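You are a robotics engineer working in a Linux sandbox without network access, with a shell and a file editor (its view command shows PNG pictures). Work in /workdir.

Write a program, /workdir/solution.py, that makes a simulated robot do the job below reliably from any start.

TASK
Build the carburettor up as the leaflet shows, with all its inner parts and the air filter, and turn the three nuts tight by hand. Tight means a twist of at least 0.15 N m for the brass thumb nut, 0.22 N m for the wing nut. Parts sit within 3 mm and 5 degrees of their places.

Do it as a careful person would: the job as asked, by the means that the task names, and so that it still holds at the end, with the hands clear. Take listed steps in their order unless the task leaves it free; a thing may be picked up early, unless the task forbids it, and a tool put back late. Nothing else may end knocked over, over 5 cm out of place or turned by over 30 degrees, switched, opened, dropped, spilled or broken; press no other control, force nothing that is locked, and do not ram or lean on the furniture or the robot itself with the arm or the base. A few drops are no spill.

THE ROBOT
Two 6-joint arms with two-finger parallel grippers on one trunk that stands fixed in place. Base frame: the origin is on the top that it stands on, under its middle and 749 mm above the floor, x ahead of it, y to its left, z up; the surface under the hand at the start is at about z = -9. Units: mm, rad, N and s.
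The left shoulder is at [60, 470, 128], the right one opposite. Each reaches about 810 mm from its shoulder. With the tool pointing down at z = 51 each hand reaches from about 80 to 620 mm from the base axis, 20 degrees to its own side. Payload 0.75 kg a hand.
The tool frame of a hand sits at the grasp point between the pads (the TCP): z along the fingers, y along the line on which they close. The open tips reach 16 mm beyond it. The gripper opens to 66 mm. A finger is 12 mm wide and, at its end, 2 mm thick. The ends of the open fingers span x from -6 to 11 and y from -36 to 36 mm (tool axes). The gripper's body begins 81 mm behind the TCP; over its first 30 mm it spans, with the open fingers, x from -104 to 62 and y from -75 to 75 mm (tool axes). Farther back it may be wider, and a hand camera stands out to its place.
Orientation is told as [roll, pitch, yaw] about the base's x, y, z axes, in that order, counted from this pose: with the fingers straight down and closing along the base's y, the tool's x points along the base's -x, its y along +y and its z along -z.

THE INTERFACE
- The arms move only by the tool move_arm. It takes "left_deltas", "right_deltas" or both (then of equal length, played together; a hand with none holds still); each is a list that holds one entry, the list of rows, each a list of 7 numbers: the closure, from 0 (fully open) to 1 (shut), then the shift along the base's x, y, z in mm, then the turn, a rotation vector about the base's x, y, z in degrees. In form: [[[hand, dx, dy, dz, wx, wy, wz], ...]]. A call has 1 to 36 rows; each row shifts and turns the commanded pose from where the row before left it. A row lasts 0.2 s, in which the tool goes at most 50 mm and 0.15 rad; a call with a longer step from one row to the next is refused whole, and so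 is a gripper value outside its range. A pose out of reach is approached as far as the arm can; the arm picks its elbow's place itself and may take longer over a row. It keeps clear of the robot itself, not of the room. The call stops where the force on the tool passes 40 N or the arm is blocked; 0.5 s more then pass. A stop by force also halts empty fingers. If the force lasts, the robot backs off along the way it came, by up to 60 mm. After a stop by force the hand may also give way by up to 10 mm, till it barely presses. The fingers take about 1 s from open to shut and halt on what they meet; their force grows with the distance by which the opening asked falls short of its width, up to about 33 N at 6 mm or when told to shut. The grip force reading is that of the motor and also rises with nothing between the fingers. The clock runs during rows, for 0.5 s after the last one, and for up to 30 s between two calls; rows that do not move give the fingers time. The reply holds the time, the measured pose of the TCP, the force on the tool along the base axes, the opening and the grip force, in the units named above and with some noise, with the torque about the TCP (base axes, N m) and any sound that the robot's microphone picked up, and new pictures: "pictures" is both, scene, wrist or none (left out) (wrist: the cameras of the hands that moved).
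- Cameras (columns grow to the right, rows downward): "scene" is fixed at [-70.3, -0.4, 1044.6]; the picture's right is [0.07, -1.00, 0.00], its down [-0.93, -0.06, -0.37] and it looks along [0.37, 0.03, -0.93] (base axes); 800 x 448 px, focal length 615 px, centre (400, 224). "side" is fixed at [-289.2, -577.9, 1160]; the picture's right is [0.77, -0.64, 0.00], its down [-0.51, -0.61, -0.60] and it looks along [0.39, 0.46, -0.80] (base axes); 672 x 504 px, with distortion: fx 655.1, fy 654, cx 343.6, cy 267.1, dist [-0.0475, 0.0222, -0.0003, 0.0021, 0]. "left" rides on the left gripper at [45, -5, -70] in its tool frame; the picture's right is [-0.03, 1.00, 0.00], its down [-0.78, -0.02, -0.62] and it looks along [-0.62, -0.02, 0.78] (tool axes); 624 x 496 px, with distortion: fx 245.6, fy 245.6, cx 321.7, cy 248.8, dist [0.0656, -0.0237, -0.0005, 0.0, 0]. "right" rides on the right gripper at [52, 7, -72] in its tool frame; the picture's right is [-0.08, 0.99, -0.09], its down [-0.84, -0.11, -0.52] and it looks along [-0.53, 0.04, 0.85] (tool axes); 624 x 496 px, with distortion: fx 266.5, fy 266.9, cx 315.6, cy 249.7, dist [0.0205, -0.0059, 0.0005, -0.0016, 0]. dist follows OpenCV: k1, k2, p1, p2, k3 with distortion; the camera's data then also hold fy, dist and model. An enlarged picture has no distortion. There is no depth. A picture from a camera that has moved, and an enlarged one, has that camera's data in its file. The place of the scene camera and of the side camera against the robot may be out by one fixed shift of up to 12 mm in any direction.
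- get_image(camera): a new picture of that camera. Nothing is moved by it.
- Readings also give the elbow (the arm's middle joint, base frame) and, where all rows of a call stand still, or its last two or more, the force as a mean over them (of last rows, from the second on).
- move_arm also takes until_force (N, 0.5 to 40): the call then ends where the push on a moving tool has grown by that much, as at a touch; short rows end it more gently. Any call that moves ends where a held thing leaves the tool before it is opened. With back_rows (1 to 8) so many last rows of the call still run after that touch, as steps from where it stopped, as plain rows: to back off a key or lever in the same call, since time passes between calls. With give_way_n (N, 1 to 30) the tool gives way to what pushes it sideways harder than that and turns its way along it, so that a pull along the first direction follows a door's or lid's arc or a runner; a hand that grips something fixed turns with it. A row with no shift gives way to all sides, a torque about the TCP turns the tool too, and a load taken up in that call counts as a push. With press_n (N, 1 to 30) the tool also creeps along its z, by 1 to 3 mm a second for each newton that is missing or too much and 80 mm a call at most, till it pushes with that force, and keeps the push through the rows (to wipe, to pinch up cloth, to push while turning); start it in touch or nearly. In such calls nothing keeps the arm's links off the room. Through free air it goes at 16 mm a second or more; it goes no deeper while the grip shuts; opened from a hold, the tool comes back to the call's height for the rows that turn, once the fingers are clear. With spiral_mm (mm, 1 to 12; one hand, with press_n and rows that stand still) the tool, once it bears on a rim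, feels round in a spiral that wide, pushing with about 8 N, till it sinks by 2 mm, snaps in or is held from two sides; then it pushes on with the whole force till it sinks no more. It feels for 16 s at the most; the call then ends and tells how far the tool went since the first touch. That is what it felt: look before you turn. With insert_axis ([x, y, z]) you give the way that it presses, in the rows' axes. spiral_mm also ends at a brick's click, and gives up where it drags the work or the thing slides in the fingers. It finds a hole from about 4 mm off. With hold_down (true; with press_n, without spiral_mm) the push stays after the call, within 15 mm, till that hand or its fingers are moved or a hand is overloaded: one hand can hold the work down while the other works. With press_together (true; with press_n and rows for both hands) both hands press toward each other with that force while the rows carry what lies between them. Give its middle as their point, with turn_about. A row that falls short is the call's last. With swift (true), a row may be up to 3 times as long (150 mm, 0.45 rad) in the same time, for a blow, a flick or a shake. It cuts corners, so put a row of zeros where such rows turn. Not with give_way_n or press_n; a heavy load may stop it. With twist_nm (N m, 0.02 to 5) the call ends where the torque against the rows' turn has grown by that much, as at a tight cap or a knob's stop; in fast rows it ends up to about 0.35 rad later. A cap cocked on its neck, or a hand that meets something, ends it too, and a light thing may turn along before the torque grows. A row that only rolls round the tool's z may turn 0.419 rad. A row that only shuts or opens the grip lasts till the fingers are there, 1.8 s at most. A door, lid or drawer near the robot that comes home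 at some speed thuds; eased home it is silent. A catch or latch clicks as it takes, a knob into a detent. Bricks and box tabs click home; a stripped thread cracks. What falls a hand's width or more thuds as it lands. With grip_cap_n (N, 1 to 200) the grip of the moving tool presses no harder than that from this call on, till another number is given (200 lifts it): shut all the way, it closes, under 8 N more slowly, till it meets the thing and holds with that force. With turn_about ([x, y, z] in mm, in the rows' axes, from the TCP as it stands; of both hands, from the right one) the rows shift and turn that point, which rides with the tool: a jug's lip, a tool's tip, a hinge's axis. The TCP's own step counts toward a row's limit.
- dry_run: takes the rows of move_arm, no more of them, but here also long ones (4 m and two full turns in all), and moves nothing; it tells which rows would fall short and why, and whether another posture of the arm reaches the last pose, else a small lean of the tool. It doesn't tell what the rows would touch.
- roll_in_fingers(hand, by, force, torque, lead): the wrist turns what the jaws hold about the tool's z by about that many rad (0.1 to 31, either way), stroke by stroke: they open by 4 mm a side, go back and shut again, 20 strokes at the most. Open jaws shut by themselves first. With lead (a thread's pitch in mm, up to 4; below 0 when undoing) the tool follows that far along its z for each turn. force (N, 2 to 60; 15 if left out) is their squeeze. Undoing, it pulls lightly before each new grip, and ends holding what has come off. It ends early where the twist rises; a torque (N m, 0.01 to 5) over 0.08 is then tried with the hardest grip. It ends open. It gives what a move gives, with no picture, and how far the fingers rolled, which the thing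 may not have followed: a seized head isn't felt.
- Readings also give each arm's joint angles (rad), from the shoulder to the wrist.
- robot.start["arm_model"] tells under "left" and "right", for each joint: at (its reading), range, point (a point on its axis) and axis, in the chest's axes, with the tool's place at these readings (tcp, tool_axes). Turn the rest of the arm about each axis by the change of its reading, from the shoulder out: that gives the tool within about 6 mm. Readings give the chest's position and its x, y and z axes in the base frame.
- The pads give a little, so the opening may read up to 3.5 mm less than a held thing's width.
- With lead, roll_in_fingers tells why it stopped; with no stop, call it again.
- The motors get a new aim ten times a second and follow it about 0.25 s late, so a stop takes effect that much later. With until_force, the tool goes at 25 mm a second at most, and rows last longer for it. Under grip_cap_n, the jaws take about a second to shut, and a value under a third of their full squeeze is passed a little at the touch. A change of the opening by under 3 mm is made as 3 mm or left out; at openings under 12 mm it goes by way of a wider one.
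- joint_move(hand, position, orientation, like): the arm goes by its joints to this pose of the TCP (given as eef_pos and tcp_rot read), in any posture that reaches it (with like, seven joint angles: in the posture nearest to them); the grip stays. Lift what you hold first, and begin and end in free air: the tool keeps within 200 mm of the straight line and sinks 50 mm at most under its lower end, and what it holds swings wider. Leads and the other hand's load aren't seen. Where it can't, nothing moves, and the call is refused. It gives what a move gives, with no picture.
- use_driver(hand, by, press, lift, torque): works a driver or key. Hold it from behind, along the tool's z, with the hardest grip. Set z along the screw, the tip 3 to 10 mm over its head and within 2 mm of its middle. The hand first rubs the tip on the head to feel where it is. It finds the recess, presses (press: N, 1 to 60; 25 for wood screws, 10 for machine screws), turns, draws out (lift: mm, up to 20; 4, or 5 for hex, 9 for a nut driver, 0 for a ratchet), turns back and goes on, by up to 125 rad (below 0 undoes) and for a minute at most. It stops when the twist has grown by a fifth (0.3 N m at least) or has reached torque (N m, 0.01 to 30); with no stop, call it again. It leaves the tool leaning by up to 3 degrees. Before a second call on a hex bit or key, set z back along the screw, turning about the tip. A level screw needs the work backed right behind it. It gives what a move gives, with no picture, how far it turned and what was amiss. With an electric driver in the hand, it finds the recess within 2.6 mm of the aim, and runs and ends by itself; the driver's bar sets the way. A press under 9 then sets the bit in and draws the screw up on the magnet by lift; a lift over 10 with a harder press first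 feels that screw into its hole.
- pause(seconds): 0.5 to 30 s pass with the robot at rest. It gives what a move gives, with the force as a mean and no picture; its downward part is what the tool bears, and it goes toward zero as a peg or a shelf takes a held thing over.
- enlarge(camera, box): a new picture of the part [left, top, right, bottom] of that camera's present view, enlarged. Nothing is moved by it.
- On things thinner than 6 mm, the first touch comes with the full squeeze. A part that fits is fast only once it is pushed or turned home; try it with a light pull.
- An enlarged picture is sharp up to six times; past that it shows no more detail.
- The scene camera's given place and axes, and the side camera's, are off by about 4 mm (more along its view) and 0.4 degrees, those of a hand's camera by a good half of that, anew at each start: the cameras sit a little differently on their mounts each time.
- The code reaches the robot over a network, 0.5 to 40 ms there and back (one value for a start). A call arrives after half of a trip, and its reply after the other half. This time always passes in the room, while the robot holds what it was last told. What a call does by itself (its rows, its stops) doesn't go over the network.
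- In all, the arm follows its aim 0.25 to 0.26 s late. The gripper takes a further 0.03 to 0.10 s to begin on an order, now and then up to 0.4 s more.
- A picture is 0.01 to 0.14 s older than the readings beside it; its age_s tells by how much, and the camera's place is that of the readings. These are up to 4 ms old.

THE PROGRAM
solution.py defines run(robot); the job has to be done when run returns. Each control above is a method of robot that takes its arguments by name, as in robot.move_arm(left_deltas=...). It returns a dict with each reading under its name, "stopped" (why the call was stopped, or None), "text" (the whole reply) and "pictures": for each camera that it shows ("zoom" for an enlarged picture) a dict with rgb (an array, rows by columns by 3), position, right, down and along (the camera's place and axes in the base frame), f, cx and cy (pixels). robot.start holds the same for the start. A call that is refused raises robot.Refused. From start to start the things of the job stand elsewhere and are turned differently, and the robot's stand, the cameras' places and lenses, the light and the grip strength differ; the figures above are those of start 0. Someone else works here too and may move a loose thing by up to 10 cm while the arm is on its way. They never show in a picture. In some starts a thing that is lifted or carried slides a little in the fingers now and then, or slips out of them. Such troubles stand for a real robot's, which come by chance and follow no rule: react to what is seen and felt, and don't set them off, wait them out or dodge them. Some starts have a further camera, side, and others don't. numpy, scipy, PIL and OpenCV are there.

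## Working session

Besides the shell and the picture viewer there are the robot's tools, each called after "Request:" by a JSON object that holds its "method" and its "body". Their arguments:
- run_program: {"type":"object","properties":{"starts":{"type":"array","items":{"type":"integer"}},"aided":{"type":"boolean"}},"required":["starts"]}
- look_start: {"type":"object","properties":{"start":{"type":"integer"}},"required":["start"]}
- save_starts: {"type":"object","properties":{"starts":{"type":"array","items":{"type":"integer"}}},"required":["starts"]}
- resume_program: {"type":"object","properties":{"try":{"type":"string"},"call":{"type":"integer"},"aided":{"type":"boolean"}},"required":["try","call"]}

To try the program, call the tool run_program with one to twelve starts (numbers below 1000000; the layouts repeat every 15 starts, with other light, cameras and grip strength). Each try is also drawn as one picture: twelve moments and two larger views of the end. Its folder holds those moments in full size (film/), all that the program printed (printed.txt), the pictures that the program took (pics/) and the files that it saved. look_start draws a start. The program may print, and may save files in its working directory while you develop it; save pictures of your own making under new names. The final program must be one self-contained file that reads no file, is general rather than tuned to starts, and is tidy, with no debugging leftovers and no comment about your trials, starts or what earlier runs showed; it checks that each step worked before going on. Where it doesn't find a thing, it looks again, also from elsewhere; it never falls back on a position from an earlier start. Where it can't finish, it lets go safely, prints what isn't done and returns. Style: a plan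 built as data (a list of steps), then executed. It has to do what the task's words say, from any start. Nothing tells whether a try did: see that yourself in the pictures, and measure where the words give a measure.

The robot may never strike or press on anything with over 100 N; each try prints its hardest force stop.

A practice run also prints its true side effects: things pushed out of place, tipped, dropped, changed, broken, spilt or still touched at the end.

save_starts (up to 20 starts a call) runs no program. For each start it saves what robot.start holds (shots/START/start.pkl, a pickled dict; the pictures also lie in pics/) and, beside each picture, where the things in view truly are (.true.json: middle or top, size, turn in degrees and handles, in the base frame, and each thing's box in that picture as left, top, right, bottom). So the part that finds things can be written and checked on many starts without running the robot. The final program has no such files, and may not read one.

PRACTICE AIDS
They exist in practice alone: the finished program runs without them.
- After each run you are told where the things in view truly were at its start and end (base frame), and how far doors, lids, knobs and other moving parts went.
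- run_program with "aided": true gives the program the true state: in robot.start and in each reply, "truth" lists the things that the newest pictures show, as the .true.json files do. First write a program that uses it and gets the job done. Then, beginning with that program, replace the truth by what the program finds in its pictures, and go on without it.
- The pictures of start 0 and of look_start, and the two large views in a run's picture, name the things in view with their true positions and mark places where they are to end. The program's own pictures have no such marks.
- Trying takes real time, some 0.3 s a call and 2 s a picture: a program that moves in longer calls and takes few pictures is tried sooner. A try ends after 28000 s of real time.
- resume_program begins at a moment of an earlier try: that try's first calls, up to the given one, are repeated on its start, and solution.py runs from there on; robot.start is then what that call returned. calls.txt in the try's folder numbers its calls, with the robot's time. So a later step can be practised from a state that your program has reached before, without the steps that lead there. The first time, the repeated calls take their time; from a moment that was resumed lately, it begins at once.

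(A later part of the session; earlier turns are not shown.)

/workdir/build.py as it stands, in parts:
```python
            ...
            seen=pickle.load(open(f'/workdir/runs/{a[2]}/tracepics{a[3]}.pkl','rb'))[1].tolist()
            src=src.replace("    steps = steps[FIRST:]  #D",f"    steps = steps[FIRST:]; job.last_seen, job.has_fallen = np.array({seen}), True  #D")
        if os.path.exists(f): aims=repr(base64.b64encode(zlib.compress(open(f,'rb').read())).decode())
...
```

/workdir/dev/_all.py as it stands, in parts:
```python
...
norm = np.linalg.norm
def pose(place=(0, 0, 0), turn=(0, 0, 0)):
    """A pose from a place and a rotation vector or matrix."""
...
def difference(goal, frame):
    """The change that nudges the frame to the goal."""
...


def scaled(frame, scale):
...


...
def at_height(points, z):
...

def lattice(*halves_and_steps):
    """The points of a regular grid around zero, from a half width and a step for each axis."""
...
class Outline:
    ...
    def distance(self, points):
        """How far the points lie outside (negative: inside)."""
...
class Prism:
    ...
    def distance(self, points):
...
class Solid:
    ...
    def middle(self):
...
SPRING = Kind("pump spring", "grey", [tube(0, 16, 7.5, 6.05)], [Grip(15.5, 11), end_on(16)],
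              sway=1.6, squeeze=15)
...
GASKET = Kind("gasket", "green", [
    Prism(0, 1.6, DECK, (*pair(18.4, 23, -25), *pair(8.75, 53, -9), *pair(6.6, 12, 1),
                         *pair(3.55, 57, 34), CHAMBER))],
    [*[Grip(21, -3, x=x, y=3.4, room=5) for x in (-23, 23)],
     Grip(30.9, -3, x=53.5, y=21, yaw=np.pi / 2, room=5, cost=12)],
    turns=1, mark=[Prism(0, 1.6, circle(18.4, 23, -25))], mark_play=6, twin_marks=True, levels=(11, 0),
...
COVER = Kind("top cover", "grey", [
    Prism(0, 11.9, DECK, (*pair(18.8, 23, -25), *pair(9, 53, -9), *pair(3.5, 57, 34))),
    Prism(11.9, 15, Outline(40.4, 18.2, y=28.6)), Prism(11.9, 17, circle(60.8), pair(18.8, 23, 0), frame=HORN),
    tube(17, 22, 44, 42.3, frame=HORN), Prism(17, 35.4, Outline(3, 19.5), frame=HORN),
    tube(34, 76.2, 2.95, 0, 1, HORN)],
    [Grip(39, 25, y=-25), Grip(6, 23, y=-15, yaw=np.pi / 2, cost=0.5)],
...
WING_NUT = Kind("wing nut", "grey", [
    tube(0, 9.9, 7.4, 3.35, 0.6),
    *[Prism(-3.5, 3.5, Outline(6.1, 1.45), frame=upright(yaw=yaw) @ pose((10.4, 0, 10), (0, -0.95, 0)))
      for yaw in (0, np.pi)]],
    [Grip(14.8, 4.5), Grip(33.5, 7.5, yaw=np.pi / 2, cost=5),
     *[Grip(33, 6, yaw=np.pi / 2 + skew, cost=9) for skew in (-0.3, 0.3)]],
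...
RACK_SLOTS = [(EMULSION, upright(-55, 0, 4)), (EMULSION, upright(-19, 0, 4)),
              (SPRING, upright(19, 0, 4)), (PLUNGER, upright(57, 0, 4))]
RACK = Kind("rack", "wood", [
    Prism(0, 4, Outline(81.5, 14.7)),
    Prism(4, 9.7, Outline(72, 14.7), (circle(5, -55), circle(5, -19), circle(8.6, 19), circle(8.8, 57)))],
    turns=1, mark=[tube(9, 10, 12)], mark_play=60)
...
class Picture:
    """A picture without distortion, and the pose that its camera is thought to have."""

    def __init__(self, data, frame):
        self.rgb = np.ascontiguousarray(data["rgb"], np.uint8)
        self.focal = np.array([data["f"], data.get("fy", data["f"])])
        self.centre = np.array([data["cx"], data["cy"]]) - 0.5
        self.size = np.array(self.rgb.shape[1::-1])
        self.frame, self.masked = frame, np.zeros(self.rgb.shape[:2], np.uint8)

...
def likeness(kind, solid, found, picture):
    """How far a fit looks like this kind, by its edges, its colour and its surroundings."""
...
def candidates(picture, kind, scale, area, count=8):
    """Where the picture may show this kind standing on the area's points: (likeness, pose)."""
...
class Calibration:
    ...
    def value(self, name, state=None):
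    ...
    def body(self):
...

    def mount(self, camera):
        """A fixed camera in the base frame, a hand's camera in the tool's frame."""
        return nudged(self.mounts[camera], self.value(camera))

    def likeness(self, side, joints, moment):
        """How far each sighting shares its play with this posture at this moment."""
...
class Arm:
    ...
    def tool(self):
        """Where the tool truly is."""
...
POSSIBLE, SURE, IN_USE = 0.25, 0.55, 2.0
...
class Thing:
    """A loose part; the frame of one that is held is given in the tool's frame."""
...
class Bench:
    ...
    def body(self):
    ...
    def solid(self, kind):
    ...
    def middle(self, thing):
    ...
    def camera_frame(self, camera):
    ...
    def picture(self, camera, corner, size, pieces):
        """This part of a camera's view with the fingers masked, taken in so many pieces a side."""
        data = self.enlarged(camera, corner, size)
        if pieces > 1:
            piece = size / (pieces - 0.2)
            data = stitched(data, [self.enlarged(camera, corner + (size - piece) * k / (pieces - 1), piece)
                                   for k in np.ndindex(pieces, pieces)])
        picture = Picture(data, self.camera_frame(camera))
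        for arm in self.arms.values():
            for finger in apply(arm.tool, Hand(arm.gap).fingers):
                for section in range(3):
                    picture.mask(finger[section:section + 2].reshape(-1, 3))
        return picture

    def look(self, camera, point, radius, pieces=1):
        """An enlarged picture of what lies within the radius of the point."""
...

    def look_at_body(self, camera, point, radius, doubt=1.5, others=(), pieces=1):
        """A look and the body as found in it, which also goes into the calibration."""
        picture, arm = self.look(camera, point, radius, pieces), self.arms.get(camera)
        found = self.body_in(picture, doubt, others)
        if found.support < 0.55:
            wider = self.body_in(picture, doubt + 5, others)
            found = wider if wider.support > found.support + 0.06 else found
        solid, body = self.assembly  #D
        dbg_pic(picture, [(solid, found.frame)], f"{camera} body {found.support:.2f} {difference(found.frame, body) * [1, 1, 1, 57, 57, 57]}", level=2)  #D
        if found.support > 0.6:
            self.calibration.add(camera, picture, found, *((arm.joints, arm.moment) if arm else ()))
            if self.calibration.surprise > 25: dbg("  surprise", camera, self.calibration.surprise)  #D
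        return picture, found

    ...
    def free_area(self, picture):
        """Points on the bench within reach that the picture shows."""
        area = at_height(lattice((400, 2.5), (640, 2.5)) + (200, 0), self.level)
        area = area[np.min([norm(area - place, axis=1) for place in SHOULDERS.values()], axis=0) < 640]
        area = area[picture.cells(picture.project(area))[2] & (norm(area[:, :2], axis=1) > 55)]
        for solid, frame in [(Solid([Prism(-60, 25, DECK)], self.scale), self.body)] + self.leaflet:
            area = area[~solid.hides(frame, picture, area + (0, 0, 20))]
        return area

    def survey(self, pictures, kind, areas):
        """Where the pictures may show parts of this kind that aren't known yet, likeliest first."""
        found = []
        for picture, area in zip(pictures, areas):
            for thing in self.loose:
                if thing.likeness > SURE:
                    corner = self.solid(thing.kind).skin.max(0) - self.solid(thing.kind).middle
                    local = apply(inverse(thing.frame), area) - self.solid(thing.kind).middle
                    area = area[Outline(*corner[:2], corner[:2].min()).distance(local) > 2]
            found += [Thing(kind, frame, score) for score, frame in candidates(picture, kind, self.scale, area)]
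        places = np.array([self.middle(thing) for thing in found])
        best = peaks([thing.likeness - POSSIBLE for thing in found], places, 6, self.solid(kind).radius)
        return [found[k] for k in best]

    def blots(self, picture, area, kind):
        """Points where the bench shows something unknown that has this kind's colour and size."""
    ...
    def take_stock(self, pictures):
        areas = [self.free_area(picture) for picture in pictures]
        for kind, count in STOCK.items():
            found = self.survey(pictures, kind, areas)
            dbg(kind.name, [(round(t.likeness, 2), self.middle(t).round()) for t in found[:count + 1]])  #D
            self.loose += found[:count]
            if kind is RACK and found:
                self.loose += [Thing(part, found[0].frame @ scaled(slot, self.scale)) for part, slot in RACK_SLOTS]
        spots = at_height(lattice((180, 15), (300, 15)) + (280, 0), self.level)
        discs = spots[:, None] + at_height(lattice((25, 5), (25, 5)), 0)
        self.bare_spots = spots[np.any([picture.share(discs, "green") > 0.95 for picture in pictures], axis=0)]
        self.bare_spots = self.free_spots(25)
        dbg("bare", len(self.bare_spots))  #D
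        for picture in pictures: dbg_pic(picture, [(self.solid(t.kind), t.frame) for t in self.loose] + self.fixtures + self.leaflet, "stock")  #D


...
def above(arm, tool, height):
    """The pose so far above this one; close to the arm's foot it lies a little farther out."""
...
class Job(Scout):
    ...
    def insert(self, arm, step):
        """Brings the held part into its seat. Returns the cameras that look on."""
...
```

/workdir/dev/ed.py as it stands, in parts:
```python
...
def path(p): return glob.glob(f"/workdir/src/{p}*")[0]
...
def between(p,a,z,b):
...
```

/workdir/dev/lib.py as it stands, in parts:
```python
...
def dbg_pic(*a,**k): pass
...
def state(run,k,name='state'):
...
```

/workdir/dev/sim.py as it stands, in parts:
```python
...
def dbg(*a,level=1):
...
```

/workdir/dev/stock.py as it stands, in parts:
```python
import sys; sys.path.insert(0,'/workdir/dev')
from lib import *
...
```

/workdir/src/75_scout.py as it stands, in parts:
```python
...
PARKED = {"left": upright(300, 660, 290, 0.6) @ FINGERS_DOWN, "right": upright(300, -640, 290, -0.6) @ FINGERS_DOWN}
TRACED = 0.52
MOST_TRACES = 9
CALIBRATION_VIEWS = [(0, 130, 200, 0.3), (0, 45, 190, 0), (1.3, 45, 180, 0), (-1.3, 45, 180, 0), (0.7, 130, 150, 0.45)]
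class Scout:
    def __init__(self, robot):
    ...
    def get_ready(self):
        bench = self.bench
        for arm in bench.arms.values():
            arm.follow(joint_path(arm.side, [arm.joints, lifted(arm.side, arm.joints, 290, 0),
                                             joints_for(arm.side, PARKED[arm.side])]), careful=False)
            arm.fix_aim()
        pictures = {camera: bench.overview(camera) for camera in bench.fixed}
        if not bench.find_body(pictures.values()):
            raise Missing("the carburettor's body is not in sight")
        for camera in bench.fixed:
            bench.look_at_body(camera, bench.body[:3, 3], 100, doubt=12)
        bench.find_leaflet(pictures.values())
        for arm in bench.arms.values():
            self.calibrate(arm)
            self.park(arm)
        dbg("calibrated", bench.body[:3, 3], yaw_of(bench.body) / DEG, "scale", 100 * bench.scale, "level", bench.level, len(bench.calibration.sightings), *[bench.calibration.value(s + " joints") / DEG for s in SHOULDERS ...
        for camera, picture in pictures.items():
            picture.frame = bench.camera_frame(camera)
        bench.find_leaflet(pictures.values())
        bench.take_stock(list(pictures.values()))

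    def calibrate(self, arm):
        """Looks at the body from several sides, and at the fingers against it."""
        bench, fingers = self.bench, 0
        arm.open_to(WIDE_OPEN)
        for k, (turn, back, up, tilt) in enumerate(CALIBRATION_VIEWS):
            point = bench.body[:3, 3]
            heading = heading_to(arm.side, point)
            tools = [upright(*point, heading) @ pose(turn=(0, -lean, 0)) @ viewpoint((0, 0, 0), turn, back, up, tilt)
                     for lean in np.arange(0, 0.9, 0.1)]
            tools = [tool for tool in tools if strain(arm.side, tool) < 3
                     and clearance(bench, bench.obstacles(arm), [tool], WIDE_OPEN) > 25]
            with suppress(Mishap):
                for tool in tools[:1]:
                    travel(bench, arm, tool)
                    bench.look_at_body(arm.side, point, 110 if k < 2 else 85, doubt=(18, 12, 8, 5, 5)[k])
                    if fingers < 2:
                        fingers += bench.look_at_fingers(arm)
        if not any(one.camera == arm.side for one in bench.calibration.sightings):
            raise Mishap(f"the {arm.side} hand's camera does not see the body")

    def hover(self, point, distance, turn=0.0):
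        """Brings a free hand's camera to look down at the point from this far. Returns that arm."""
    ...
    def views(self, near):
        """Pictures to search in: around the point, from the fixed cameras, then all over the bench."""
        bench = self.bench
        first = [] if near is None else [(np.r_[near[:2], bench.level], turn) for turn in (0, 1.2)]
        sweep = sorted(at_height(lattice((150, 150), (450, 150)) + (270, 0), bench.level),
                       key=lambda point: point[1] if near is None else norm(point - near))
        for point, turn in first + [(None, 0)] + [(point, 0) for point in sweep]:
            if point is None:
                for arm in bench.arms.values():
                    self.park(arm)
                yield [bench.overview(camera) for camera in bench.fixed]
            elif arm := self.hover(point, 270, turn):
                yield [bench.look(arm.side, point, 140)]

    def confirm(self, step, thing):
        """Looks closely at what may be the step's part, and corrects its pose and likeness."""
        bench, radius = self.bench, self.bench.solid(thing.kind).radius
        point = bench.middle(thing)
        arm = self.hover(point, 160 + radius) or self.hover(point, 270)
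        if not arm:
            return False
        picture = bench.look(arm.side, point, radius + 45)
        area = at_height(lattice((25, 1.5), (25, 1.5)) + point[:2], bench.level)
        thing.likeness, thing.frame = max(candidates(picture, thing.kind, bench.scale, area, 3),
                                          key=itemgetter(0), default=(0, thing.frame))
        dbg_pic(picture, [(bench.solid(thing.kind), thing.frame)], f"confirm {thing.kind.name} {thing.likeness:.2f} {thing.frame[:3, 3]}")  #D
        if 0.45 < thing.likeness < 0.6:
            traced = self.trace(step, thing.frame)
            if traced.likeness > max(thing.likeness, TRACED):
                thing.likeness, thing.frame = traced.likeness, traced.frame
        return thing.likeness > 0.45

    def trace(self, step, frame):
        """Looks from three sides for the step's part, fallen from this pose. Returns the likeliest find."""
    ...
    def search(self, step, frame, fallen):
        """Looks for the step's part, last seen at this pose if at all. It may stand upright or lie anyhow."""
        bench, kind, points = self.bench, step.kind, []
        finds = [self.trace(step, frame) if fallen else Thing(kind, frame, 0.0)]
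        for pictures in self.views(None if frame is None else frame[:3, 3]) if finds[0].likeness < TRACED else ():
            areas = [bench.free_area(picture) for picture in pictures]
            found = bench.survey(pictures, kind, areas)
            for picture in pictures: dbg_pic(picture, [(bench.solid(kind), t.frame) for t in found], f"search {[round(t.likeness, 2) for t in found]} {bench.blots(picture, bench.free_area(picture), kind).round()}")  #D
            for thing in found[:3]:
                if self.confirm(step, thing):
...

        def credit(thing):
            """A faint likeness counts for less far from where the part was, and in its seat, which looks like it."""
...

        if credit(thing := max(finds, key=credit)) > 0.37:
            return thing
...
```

View /workdir/v/a.png

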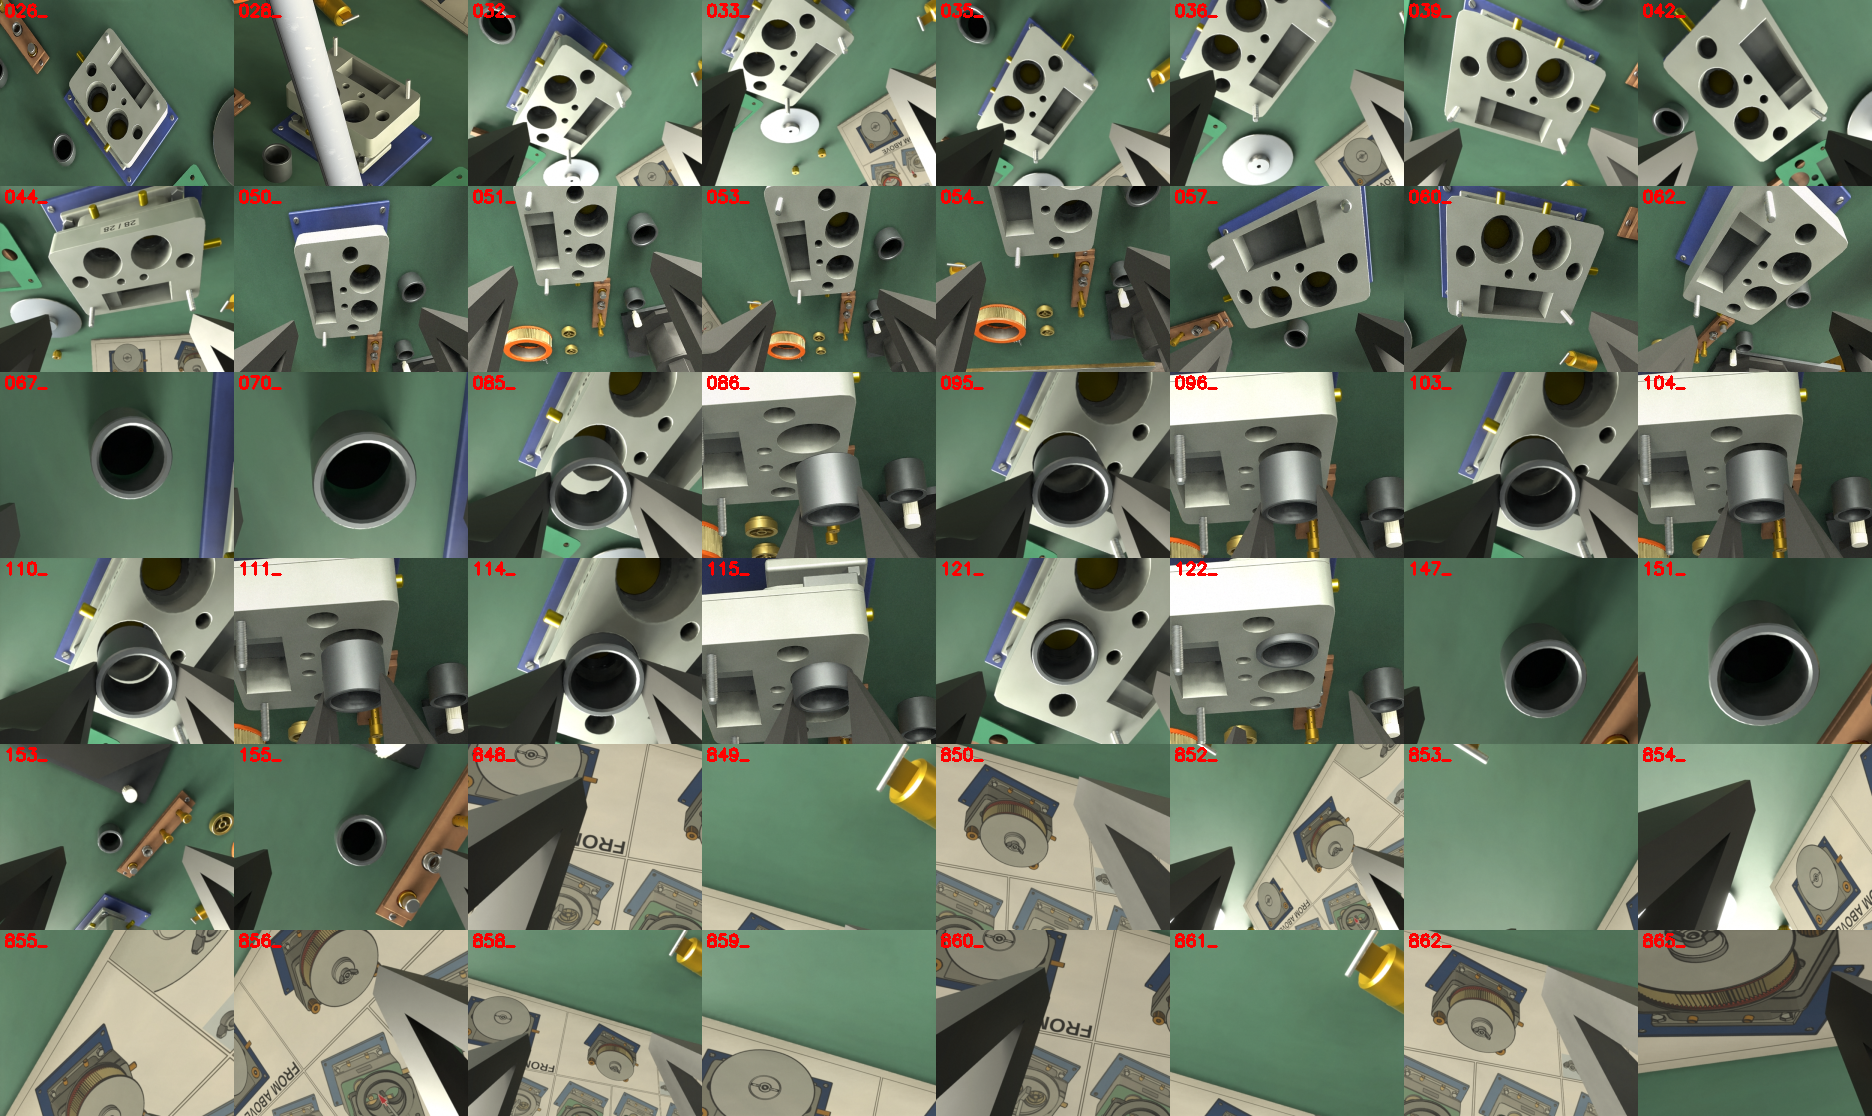

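```bash
cd /workdir; cp -r src src_bak8; cat > /tmp/e5.py <<'EOF'
import sys; sys.path.insert(0,'/workdir/dev'); from ed import *
sub('30','''    def __init__(self, data, frame):
        self.rgb''','''    def __init__(self, data, frame, camera=None):
        self.camera = camera
        self.rgb''')
sub('40','''    def mount(self, camera):''','''    def knows(self, camera):
        """Tells whether this camera has been tied to the body."""
        return any(one.camera == camera and not one.fingers for one in self.sightings)

    def mount(self, camera):''')
sub('60','''        picture = Picture(data, self.camera_frame(camera))
''','''        picture = Picture(data, self.camera_frame(camera), camera)
''')
sub('60','''doubt=1.5, others=(), pieces=1):
        """A look and the body as found in it, which also goes into the calibration."""''','''doubt=1.5, others=(), pieces=1, enough=0.6):
        """A look and the body as found in it. With enough support, that goes into the calibration."""''')
sub('60','''        if found.support > 0.6:
            self.calibration.add''','''        if found.support > enough:
            self.calibration.add''')
sub('60','''lattice((400, 2.5), (640, 2.5)) + (200, 0)''','''lattice((430, 2.5), (640, 2.5)) + (170, 0)''')
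sub('60','''that aren't known yet, likeliest first."""''','''that aren't known yet, likeliest first.

        What a camera shows that isn't tied to the body is never taken as sure.
        """''')
sub('60','''            found += [Thing(kind, frame, score) for score, frame in candidates(picture, kind, self.scale, area)]''',
'''            trust = 1.0 if self.calibration.knows(picture.camera) else SURE
            found += [Thing(kind, frame, trust * score) for score, frame in candidates(picture, kind, self.scale, area)]''')
sub('60','''            if kind is RACK and found:
                self.loose += [Thing(part, found[0].frame @ scaled(slot, self.scale)) for part, slot in RACK_SLOTS]
''','')
sub('60','''            found = self.survey(pictures, kind, areas)
            dbg(kind.name, [(round(t.likeness, 2), self.middle(t).round()) for t in found[:count + 1]])  #D
            self.loose += found[:count]
''','''            self.loose += self.survey(pictures, kind, areas)[:count]
            dbg(kind.name, [(round(t.likeness, 2), self.middle(t).round()) for t in self.loose if t.kind is kind])  #D
''')
sub('75','''        for camera, picture in pictures.items():
            picture.frame = bench.camera_frame(camera)
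''','''        for camera, picture in pictures.items():
            if not bench.calibration.knows(camera):
                bench.look_at_body(camera, bench.body[:3, 3], 100, doubt=12, enough=0.4)
            dbg("camera", camera, bench.calibration.knows(camera), bench.calibration.value(camera))  #D
            picture.frame = bench.camera_frame(camera)
''')
sub('75','''        bench.take_stock(list(pictures.values()))
''','''        bench.take_stock(list(pictures.values()))
        for rack in [one for one in bench.loose if one.kind is RACK]:
            rack.likeness = min(rack.likeness, SURE)  #D
            if rack.likeness <= SURE:
                rack.frame = max(rack, self.look_closely(rack), key=attrgetter("likeness")).frame
            bench.loose += [Thing(part, rack.frame @ scaled(slot, bench.scale)) for part, slot in RACK_SLOTS]
''')
sub('75','''        if not any(one.camera == arm.side for one in bench.calibration.sightings):''','''        if not bench.calibration.knows(arm.side):''')
sub('75','''        sweep = sorted(at_height(lattice((150, 150), (450, 150)) + (270, 0), bench.level),
                       key=lambda point: point[1] if near is None else norm(point - near))
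''','''        sweep = at_height(lattice((300, 150), (450, 150)) + (150, 0), bench.level)
        sweep = sweep[np.all([solid.distance(frame, sweep) > 10 for solid, frame in bench.fixtures], axis=0)]
        sweep = sorted(sweep, key=lambda point: norm(point - (BEHIND_POLE if near is None else near)))
''')
sub('75','''TRACED = 0.52
''','''BEHIND_POLE = (-100, 0, 0)
TRACED = 0.52
''')
between('75','    def confirm(','        if 0.45 < thing.likeness < 0.6:','''    def look_closely(self, thing):
        """The thing as a hand's camera shows it from close above."""
        bench, radius = self.bench, self.bench.solid(thing.kind).radius
        point = bench.middle(thing)
        arm = self.hover(point, 160 + radius) or self.hover(point, 270)
        if not arm:
            return replace(thing, likeness=0.0)
        picture = bench.look(arm.side, point, radius + 45)
        area = at_height(lattice((25, 1.5), (25, 1.5)) * max(1, radius / 45) + point[:2], bench.level)
        score, frame = max(candidates(picture, thing.kind, bench.scale, area, 3),
                           key=itemgetter(0), default=(0.0, thing.frame))
        dbg_pic(picture, [(bench.solid(thing.kind), frame)], f"confirm {thing.kind.name} {score:.2f} {frame[:3, 3]} {difference(frame, thing.frame) * [1, 1, 1, 57, 57, 57]}")  #D
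        return Thing(thing.kind, frame, score)

    def confirm(self, step, thing):
        """Tells whether the thing is the step's part, and corrects its pose and likeness."""
        seen = self.look_closely(thing)
        thing.likeness, thing.frame = seen.likeness, seen.frame
''')
sub('75','''        finds = [self.trace(step, frame) if fallen else Thing(kind, frame, 0.0)]
        for pictures in self.views(None if frame is None else frame[:3, 3]) if finds[0].likeness < TRACED else ():
''','''        finds = [self.trace(step, frame)] if fallen else []
        if finds and finds[0].likeness >= TRACED:
            return finds[0]
        for pictures in self.views(None if frame is None else frame[:3, 3]):
''')
sub('75','''        if credit(thing := max(finds, key=credit)) > 0.37:''','''        if finds and credit(thing := max(finds, key=credit)) > 0.37:''')
EOF
python /tmp/e5.py; sed -n '/def views/,/def trace/p' src/75_scout.py | grep -v "#D"; sed -n 1,30p dev/sim.py; cat > /tmp/t5.py <<'EOF'
import sys; sys.path.insert(0,'/workdir/dev')
from stock import *
b=state('040_start179',11); b.loose=[t for t in b.loose if t.kind is not COVER]
s=Scout.__new__(Scout); s.bench=b; got=[]
s.go=lambda arm,tool: got.append((arm.side,tool[:3,3].round()))
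sweep = at_height(lattice((300, 150), (450, 150)) + (150, 0), b.level)
sweep = sweep[np.all([solid.distance(frame, sweep) > 10 for solid, frame in b.fixtures], axis=0)]
print(len(sweep),' '.join(f'{p[0]:.0f},{p[1]:.0f}:{(a.side[0] if (a:=s.hover(p,270)) else None)}' for p in sorted(sweep,key=lambda p:norm(p-BEHIND_POLE))))
p=views('040_start179',11,('inspect',))[0][4][0]
for k in (COVER,GASKET,SPRING,WING_NUT):
    print(b.survey([p],k,[np.zeros((0,3))]), b.blots(p,np.zeros((0,3)),k).shape)
p.frame=pose((5000,0,0))@p.frame; print(b.free_area(p).shape)
EOF
timeout 200 python -u /tmp/t5.py
```

```text
    def views(self, near):
        """Pictures to search in: around the point, from the fixed cameras, then all over the bench."""
        bench = self.bench
        first = [] if near is None else [(np.r_[near[:2], bench.level], turn) for turn in (0, 1.2)]
        sweep = at_height(lattice((300, 150), (450, 150)) + (150, 0), bench.level)
        sweep = sweep[np.all([solid.distance(frame, sweep) > 10 for solid, frame in bench.fixtures], axis=0)]
        sweep = sorted(sweep, key=lambda point: norm(point - (BEHIND_POLE if near is None else near)))
        for point, turn in first + [(None, 0)] + [(point, 0) for point in sweep]:
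            if point is None:
                for arm in bench.arms.values():
                    self.park(arm)
                yield [bench.overview(camera) for camera in bench.fixed]
            elif arm := self.hover(point, 270, turn):
                yield [bench.look(arm.side, point, 140)]

    def look_closely(self, thing):
        """The thing as a hand's camera shows it from close above."""
        bench, radius = self.bench, self.bench.solid(thing.kind).radius
        point = bench.middle(thing)
        arm = self.hover(point, 160 + radius) or self.hover(point, 270)
        if not arm:
            return replace(thing, likeness=0.0)
        picture = bench.look(arm.side, point, radius + 45)
        area = at_height(lattice((25, 1.5), (25, 1.5)) * max(1, radius / 45) + point[:2], bench.level)
        score, frame = max(candidates(picture, thing.kind, bench.scale, area, 3),
                           key=itemgetter(0), default=(0.0, thing.frame))
        return Thing(thing.kind, frame, score)

    def confirm(self, step, thing):
        """Tells whether the thing is the step's part, and corrects its pose and likeness."""
        seen = self.look_closely(thing)
        thing.likeness, thing.frame = seen.likeness, seen.frame
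        if 0.45 < thing.likeness < 0.6:
            traced = self.trace(step, thing.frame)
            if traced.likeness > max(thing.likeness, TRACED):
                thing.likeness, thing.frame = traced.likeness, traced.frame
        return thing.likeness > 0.45

    def trace(self, step, frame):
from lib import *
import lib
NOTES=[]
def dbg(*a,level=1):
    t=' '.join(f'{x:.1f}' if isinstance(x,float) else str(x) for x in a)
    if a[0]=='  travel' and a[4]<-1 or a[0]=='  watcher' and a[1]==NEVER or a[0]=='  put down at' or a[0]=='  plan' and a[2]>14: NOTES.append(' '.join(t.split())[:60])
lib.dbg=dbg; lib.dbg_drop=lambda *a:None
def follow(s,path,careful=True,free=True): s.joints=np.array(path[-1]); s.rows=getattr(s,'rows',0)+len(path)
Arm.follow=follow; Arm.roll=lambda *a,**k:0; Arm.send=lambda *a,**k:None; Arm.relax=lambda s:None
Arm.settle=lambda s,g,w: follow(s,[s.joints_at(g)])
Arm.open_to=lambda s,g:setattr(s,'gap',min(g,66)); Arm.shut=lambda s,q:setattr(s,'gap',s.load.grip.width-1 if s.load else 0); Arm.holds=lambda s,w:True
Arm.leeway=lambda s,tools: min(norm((apply(t,FINGERTIP)-SHOULDERS[s.side])[:2]) for t in tools)-114
_travel=lib.travel
def travel(b,arm,goal,route=None):
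    _travel(b,arm,goal,route)
    if not arm.load: arm.gap=66*(1-arm.closure)
lib.travel=travel
def lower(s,arm,c,step):
    tool=raised(arm.tool,-s.height(step,arm.tool@arm.load.frame)); h=release_height(s.bench,[s.bench.assembly],tool,s.width(arm.load.grip)+RELEASE)[0]
    arm.settle(raised(tool,h),0); t=lean_of(tool@FINGERS_DOWN)/DEG
    if t>22: NOTES.append(f'tilt {t:.0f} h {h}')
    return True
Job.lower=Job.start_nut=lower; Job.tighten=lambda *a:None; Job.inspect=lambda *a:True; Job.still_holds=lambda *a:True
Job.check_seat=lambda s,a,c,step,g=0:s.sits(step,Thing(step.kind,s.bench.seat(step)))
Job.line_up=lambda *a:None; Job.confirm=lambda s,st,t:bool(s.hover(s.bench.middle(t),160+s.bench.solid(t.kind).radius) or s.hover(s.bench.middle(t),270))
def nos(*a,**k): raise Mishap('search')
Job.search=nos; Job.trace=lambda *a:None; lib.TRIES=2
def fresh(run,k=0,name='state'):
    b=state(run,k,name); b.fixtures=[(POLE,pose())]+[(ARM_BASE,upright(*p[:2])) for p in SHOULDERS.values()]
    for a in b.arms.values(): a.touches=False; a.halt=None
30 -150,0:l -150,-150:r -150,150:l 0,-150:r 0,150:l 150,0:l 150,-150:r 150,150:l -150,-300:r -150,300:l 0,-300:r 0,300:l 150,-300:r 150,300:l 300,0:l 300,-150:l 300,150:l -150,-450:r -150,450:l 300,-300:None 300,300:l 450,0:l 450,-150:None 450,150:l 300,-450:r 300,450:l 450,-300:r 450,300:l 450,-450:r 450,450:l
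[] (0, 3)
[] (0, 3)
[] (0, 3)
[] (0, 3)
(0, 3)
```

```bash
cd /workdir; ./build.py 6 11; sed -i 's/    steps = steps\[FIRST:\]  #D/    steps = [PLAN[6], PLAN[11], PLAN[12]]  #D/' solution.py; grep -n "PLAN\[6\]" solution.py
```

```text
2661 lines
2517:    steps = [PLAN[6], PLAN[11], PLAN[12]]  #D
```

Request:
{"method": "run_program", "body": {"starts": [196,209,211,224,239,220], "aided": true}}

```text
start 196: the program ran to its end; ended at 345 s after 279 calls; force stops 0; side effects: none; picture: runs/044_start196/film.png
truly, at the start (base frame, mm): brass emulsion tube middle [216.0, 371.0, 14.0], turned -103.0 degrees; brass emulsion tube middle [208.0, 338.0, 14.0], turned -103.0 degrees; pump spring middle [200.0, 304.0, 4.0], turned -103.0 degrees; pump plunger middle [192.0, 270.0, 7.0], turned -103.0 degrees; fuel strainer middle [140.0, 368.0, 10.0], turned -88.0 degrees; grey choke tube middle [122.0, 164.0, 7.0], turned -102.0 degrees; grey choke tube middle [140.0, 305.0, 7.0], turned -79.0 degrees; booster venturi middle [287.0, 381.0, 0.0], turned -105.0 degrees; booster venturi middle [306.0, 466.0, 0.0], turned -92.0 degrees; brass float middle [380.0, 223.0, 8.0], turned -119.0 degrees; green gasket middle [150.0, -63.0, 5.0], turned -111.0 degrees; top cover middle [50.0, -249.0, 29.0], turned -110.0 degrees; filter element middle [389.0, 387.0, 11.0], turned -94.0 degrees; filter lid middle [281.0, -81.0, 1.0], turned -108.0 degrees; brass thumb nut middle [384.0, -154.0, 2.0], turned -142.0 degrees; brass thumb nut middle [352.0, -250.0, 2.0], turned -86.0 degrees
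truly, at the end (base frame, mm): brass emulsion tube middle [216.0, 371.0, 14.0], turned -103.0 degrees; brass emulsion tube middle [208.0, 338.0, 14.0], turned -103.0 degrees; pump spring middle [191.0, 66.0, 63.0], turned -99.0 degrees; pump plunger middle [192.0, 270.0, 7.0], turned -103.0 degrees; fuel strainer middle [140.0, 368.0, 10.0], turned -88.0 degrees; grey choke tube middle [122.0, 164.0, 7.0], turned -102.0 degrees; grey choke tube middle [140.0, 305.0, 7.0], turned -79.0 degrees; booster venturi middle [287.0, 381.0, 0.0], turned -105.0 degrees; booster venturi middle [306.0, 466.0, 0.0], turned -92.0 degrees; brass float middle [380.0, 223.0, 8.0], turned -119.0 degrees; green gasket middle [150.0, -63.0, 5.0], turned -111.0 degrees; top cover middle [193.0, 119.0, 99.0], turned -103.0 degrees; filter element middle [389.0, 387.0, 11.0], turned -94.0 degrees; filter lid middle [281.0, -81.0, 1.0], turned -108.0 degrees; brass thumb nut middle [384.0, -154.0, 2.0], turned -142.0 degrees; brass thumb nut middle [352.0, -250.0, 2.0], turned -86.0 degrees
Trouble: the top cover is not seen in its seat.

start 209: the program ran to its end; ended at 1557 s after 672 calls; force stops 0; side effects: none; picture: runs/044_start209/film.png
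truly, at the start (base frame, mm): brass emulsion tube middle [271.0, 396.0, 16.0], turned -129.0 degrees; brass emulsion tube middle [249.0, 369.0, 16.0], turned -129.0 degrees; pump spring middle [226.0, 340.0, 6.0], turned -129.0 degrees; pump plunger middle [203.0, 311.0, 9.0], turned -129.0 degrees; fuel strainer middle [176.0, 443.0, 12.0], turned -156.0 degrees; grey choke tube middle [131.0, 267.0, 9.0], turned -152.0 degrees; grey choke tube middle [285.0, 276.0, 9.0], turned -125.0 degrees; booster venturi middle [355.0, 350.0, 2.0], turned -148.0 degrees; booster venturi middle [407.0, 404.0, 2.0], turned -94.0 degrees; brass float middle [309.0, 195.0, 9.0], turned -151.0 degrees; green gasket middle [-75.0, 126.0, -5.0], turned -136.0 degrees; top cover middle [-91.0, -108.0, 31.0], turned -137.0 degrees; filter element middle [458.0, 253.0, 13.0], turned -129.0 degrees; filter lid middle [166.0, -24.0, 3.0], turned -98.0 degrees; brass thumb nut middle [163.0, -176.0, 4.0], turned -136.0 degrees; brass thumb nut middle [89.0, -175.0, 4.0], turned -124.0 degrees
truly, at the end (base frame, mm): brass emulsion tube middle [271.0, 396.0, 16.0], turned -129.0 degrees; brass emulsion tube middle [249.0, 369.0, 16.0], turned -129.0 degrees; pump spring middle [115.0, 130.0, 47.0], turned -97.0 degrees; pump plunger middle [203.0, 311.0, 9.0], turned -129.0 degrees; fuel strainer middle [176.0, 443.0, 12.0], turned -156.0 degrees; grey choke tube middle [131.0, 267.0, 9.0], turned -152.0 degrees; grey choke tube middle [285.0, 276.0, 9.0], turned -125.0 degrees; booster venturi middle [355.0, 350.0, 2.0], turned -148.0 degrees; booster venturi middle [407.0, 404.0, 2.0], turned -94.0 degrees; brass float middle [309.0, 195.0, 9.0], turned -151.0 degrees; green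 gasket middle [-75.0, 126.0, -5.0], turned -136.0 degrees; top cover middle [245.0, -15.0, 19.0], turned -178.0 degrees; filter element middle [458.0, 253.0, 13.0], turned -129.0 degrees; filter lid middle [168.0, -33.0, 3.0], turned -100.0 degrees; brass thumb nut middle [163.0, -176.0, 4.0], turned -136.0 degrees; brass thumb nut middle [89.0, -175.0, 4.0], turned -124.0 degrees
Trouble: the right arm did not get there (stopped in row 19 (right hand): the held thing left the tool; the commanded pose is now the measured one).
Trouble: the right arm did not get there (stopped in row 4 (right hand): the held thing left the tool; the commanded pose is now the measured one).
Trouble: the right arm did not get there (stopped in row 12 (right hand): the held thing left the tool; the commanded pose is now the measured one).
Trouble: the right arm did not get there (stopped in row 30 (right hand): the held thing left the tool; the commanded pose is now the measured one).
Trouble: the top cover is nowhere to be seen.
Not done: top cover, thumb nut.

start 211: the program ran to its end; ended at 259 s after 151 calls; force stops 0; side effects: none; picture: runs/044_start211/film.png
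truly, at the start (base frame, mm): brass emulsion tube middle [216.0, 371.0, 14.0], turned -103.0 degrees; brass emulsion tube middle [208.0, 338.0, 14.0], turned -103.0 degrees; pump spring middle [200.0, 304.0, 4.0], turned -103.0 degrees; pump plunger middle [192.0, 270.0, 7.0], turned -103.0 degrees; fuel strainer middle [140.0, 368.0, 10.0], turned -88.0 degrees; grey choke tube middle [122.0, 164.0, 7.0], turned -102.0 degrees; grey choke tube middle [140.0, 305.0, 7.0], turned -79.0 degrees; booster venturi middle [287.0, 381.0, 0.0], turned -105.0 degrees; booster venturi middle [306.0, 466.0, 0.0], turned -92.0 degrees; brass float middle [380.0, 223.0, 8.0], turned -119.0 degrees; green gasket middle [150.0, -63.0, 5.0], turned -111.0 degrees; top cover middle [50.0, -249.0, 29.0], turned -110.0 degrees; filter element middle [389.0, 387.0, 11.0], turned -94.0 degrees; filter lid middle [281.0, -81.0, 1.0], turned -108.0 degrees; brass thumb nut middle [384.0, -154.0, 2.0], turned -142.0 degrees; brass thumb nut middle [352.0, -250.0, 2.0], turned -86.0 degrees
truly, at the end (base frame, mm): brass emulsion tube middle [216.0, 371.0, 14.0], turned -103.0 degrees; brass emulsion tube middle [208.0, 338.0, 14.0], turned -103.0 degrees; pump spring middle [191.0, 68.0, 44.0], turned -176.0 degrees; pump plunger middle [192.0, 270.0, 7.0], turned -103.0 degrees; fuel strainer middle [140.0, 368.0, 10.0], turned -88.0 degrees; grey choke tube middle [122.0, 164.0, 7.0], turned -102.0 degrees; grey choke tube middle [140.0, 305.0, 7.0], turned -79.0 degrees; booster venturi middle [287.0, 381.0, 0.0], turned -105.0 degrees; booster venturi middle [306.0, 466.0, 0.0], turned -92.0 degrees; brass float middle [380.0, 223.0, 8.0], turned -119.0 degrees; green gasket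 middle [150.0, -63.0, 5.0], turned -111.0 degrees; top cover middle [193.0, 118.0, 96.0], turned -103.0 degrees; filter element middle [389.0, 387.0, 11.0], turned -94.0 degrees; filter lid middle [281.0, -81.0, 1.0], turned -108.0 degrees; brass thumb nut middle [384.0, -154.0, 2.0], turned -142.0 degrees; brass thumb nut middle [352.0, -250.0, 2.0], turned -86.0 degrees

start 224: the program ran to its end; ended at 251 s after 131 calls; force stops 0; side effects: none; picture: runs/044_start224/film.png
truly, at the start (base frame, mm): brass emulsion tube middle [271.0, 396.0, 16.0], turned -129.0 degrees; brass emulsion tube middle [249.0, 369.0, 16.0], turned -129.0 degrees; pump spring middle [226.0, 340.0, 6.0], turned -129.0 degrees; pump plunger middle [203.0, 311.0, 9.0], turned -129.0 degrees; fuel strainer middle [176.0, 443.0, 12.0], turned -156.0 degrees; grey choke tube middle [131.0, 267.0, 9.0], turned -152.0 degrees; grey choke tube middle [285.0, 276.0, 9.0], turned -125.0 degrees; booster venturi middle [355.0, 350.0, 2.0], turned -148.0 degrees; booster venturi middle [407.0, 404.0, 2.0], turned -94.0 degrees; brass float middle [309.0, 195.0, 9.0], turned -151.0 degrees; green gasket middle [-75.0, 126.0, -5.0], turned -136.0 degrees; top cover middle [-91.0, -108.0, 31.0], turned -137.0 degrees; filter element middle [458.0, 253.0, 13.0], turned -129.0 degrees; filter lid middle [166.0, -24.0, 3.0], turned -98.0 degrees; brass thumb nut middle [163.0, -176.0, 4.0], turned -136.0 degrees; brass thumb nut middle [89.0, -175.0, 4.0], turned -124.0 degrees
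truly, at the end (base frame, mm): brass emulsion tube middle [271.0, 396.0, 16.0], turned -129.0 degrees; brass emulsion tube middle [249.0, 369.0, 16.0], turned -129.0 degrees; pump spring middle [115.0, 130.0, 47.0], turned 93.0 degrees; pump plunger middle [203.0, 311.0, 9.0], turned -129.0 degrees; fuel strainer middle [176.0, 443.0, 12.0], turned -156.0 degrees; grey choke tube middle [131.0, 267.0, 9.0], turned -152.0 degrees; grey choke tube middle [285.0, 276.0, 9.0], turned -125.0 degrees; booster venturi middle [355.0, 350.0, 2.0], turned -148.0 degrees; booster venturi middle [407.0, 404.0, 2.0], turned -94.0 degrees; brass float middle [309.0, 195.0, 9.0], turned -151.0 degrees; green gasket middle [-75.0, 126.0, -5.0], turned -136.0 degrees; top cover middle [140.0, 176.0, 101.0], turned -129.0 degrees; filter element middle [458.0, 253.0, 13.0], turned -129.0 degrees; filter lid middle [166.0, -24.0, 3.0], turned -98.0 degrees; brass thumb nut middle [163.0, -176.0, 4.0], turned -136.0 degrees; brass thumb nut middle [89.0, -175.0, 4.0], turned -124.0 degrees

start 239: the program ran to its end; ended at 303 s after 166 calls; force stops 0; side effects: none; picture: runs/044_start239/film.png
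truly, at the start (base frame, mm): brass emulsion tube middle [271.0, 396.0, 16.0], turned -129.0 degrees; brass emulsion tube middle [249.0, 369.0, 16.0], turned -129.0 degrees; pump spring middle [226.0, 340.0, 6.0], turned -129.0 degrees; pump plunger middle [203.0, 311.0, 9.0], turned -129.0 degrees; fuel strainer middle [176.0, 443.0, 12.0], turned -156.0 degrees; grey choke tube middle [131.0, 267.0, 9.0], turned -152.0 degrees; grey choke tube middle [285.0, 276.0, 9.0], turned -125.0 degrees; booster venturi middle [355.0, 350.0, 2.0], turned -148.0 degrees; booster venturi middle [407.0, 404.0, 2.0], turned -94.0 degrees; brass float middle [309.0, 195.0, 9.0], turned -151.0 degrees; green gasket middle [-75.0, 126.0, -5.0], turned -136.0 degrees; top cover middle [-91.0, -108.0, 31.0], turned -137.0 degrees; filter element middle [458.0, 253.0, 13.0], turned -129.0 degrees; filter lid middle [166.0, -24.0, 3.0], turned -98.0 degrees; brass thumb nut middle [163.0, -176.0, 4.0], turned -136.0 degrees; brass thumb nut middle [89.0, -175.0, 4.0], turned -124.0 degrees
truly, at the end (base frame, mm): brass emulsion tube middle [271.0, 396.0, 16.0], turned -129.0 degrees; brass emulsion tube middle [249.0, 369.0, 16.0], turned -129.0 degrees; pump spring middle [114.0, 130.0, 47.0], turned -115.0 degrees; pump plunger middle [203.0, 311.0, 9.0], turned -129.0 degrees; fuel strainer middle [176.0, 443.0, 12.0], turned -156.0 degrees; grey choke tube middle [131.0, 267.0, 9.0], turned -152.0 degrees; grey choke tube middle [285.0, 276.0, 9.0], turned -125.0 degrees; booster venturi middle [355.0, 350.0, 2.0], turned -148.0 degrees; booster venturi middle [407.0, 404.0, 2.0], turned -94.0 degrees; brass float middle [309.0, 195.0, 9.0], turned -151.0 degrees; green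 gasket middle [-75.0, 126.0, -5.0], turned -136.0 degrees; top cover middle [140.0, 175.0, 101.0], turned -129.0 degrees; filter element middle [458.0, 253.0, 13.0], turned -129.0 degrees; filter lid middle [166.0, -24.0, 3.0], turned -98.0 degrees; brass thumb nut middle [163.0, -176.0, 4.0], turned -136.0 degrees; brass thumb nut middle [89.0, -175.0, 4.0], turned -124.0 degrees

start 220: the program ran to its end; ended at 244 s after 137 calls; force stops 0; side effects: none; picture: runs/044_start220/film.png
truly, at the start (base frame, mm): brass emulsion tube middle [184.0, 343.0, 13.0], turned -86.0 degrees; brass emulsion tube middle [186.0, 308.0, 13.0], turned -86.0 degrees; pump spring middle [188.0, 271.0, 2.0], turned -86.0 degrees; pump plunger middle [191.0, 234.0, 5.0], turned -86.0 degrees; fuel strainer middle [50.0, 327.0, 8.0], turned -96.0 degrees; grey choke tube middle [267.0, 229.0, 5.0], turned -101.0 degrees; grey choke tube middle [388.0, 220.0, 5.0], turned -92.0 degrees; booster venturi middle [262.0, 308.0, -2.0], turned -86.0 degrees; booster venturi middle [271.0, 361.0, -2.0], turned -82.0 degrees; brass float middle [328.0, 265.0, 6.0], turned -101.0 degrees; green gasket middle [236.0, -94.0, 2.0], turned -86.0 degrees; top cover middle [208.0, -297.0, 28.0], turned -69.0 degrees; filter element middle [380.0, 396.0, 9.0], turned -75.0 degrees; filter lid middle [372.0, -70.0, -1.0], turned -83.0 degrees; brass thumb nut middle [313.0, -220.0, 0.0], turned -83.0 degrees; brass thumb nut middle [470.0, -122.0, 0.0], turned -104.0 degrees
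truly, at the end (base frame, mm): brass emulsion tube middle [184.0, 343.0, 13.0], turned -86.0 degrees; brass emulsion tube middle [186.0, 308.0, 13.0], turned -86.0 degrees; pump spring middle [248.0, 41.0, 43.0], turned -143.0 degrees; pump plunger middle [191.0, 234.0, 5.0], turned -86.0 degrees; fuel strainer middle [50.0, 327.0, 8.0], turned -96.0 degrees; grey choke tube middle [267.0, 229.0, 5.0], turned -101.0 degrees; grey choke tube middle [388.0, 220.0, 5.0], turned -92.0 degrees; booster venturi middle [262.0, 308.0, -2.0], turned -86.0 degrees; booster venturi middle [271.0, 361.0, -2.0], turned -82.0 degrees; brass float middle [328.0, 265.0, 6.0], turned -101.0 degrees; green gasket middle [236.0, -94.0, 2.0], turned -86.0 degrees; top cover middle [235.0, 92.0, 98.0], turned -86.0 degrees; filter element middle [380.0, 396.0, 9.0], turned -75.0 degrees; filter lid middle [372.0, -70.0, -1.0], turned -83.0 degrees; brass thumb nut middle [313.0, -220.0, 0.0], turned -83.0 degrees; brass thumb nut middle [470.0, -122.0, 0.0], turned -104.0 degrees
```

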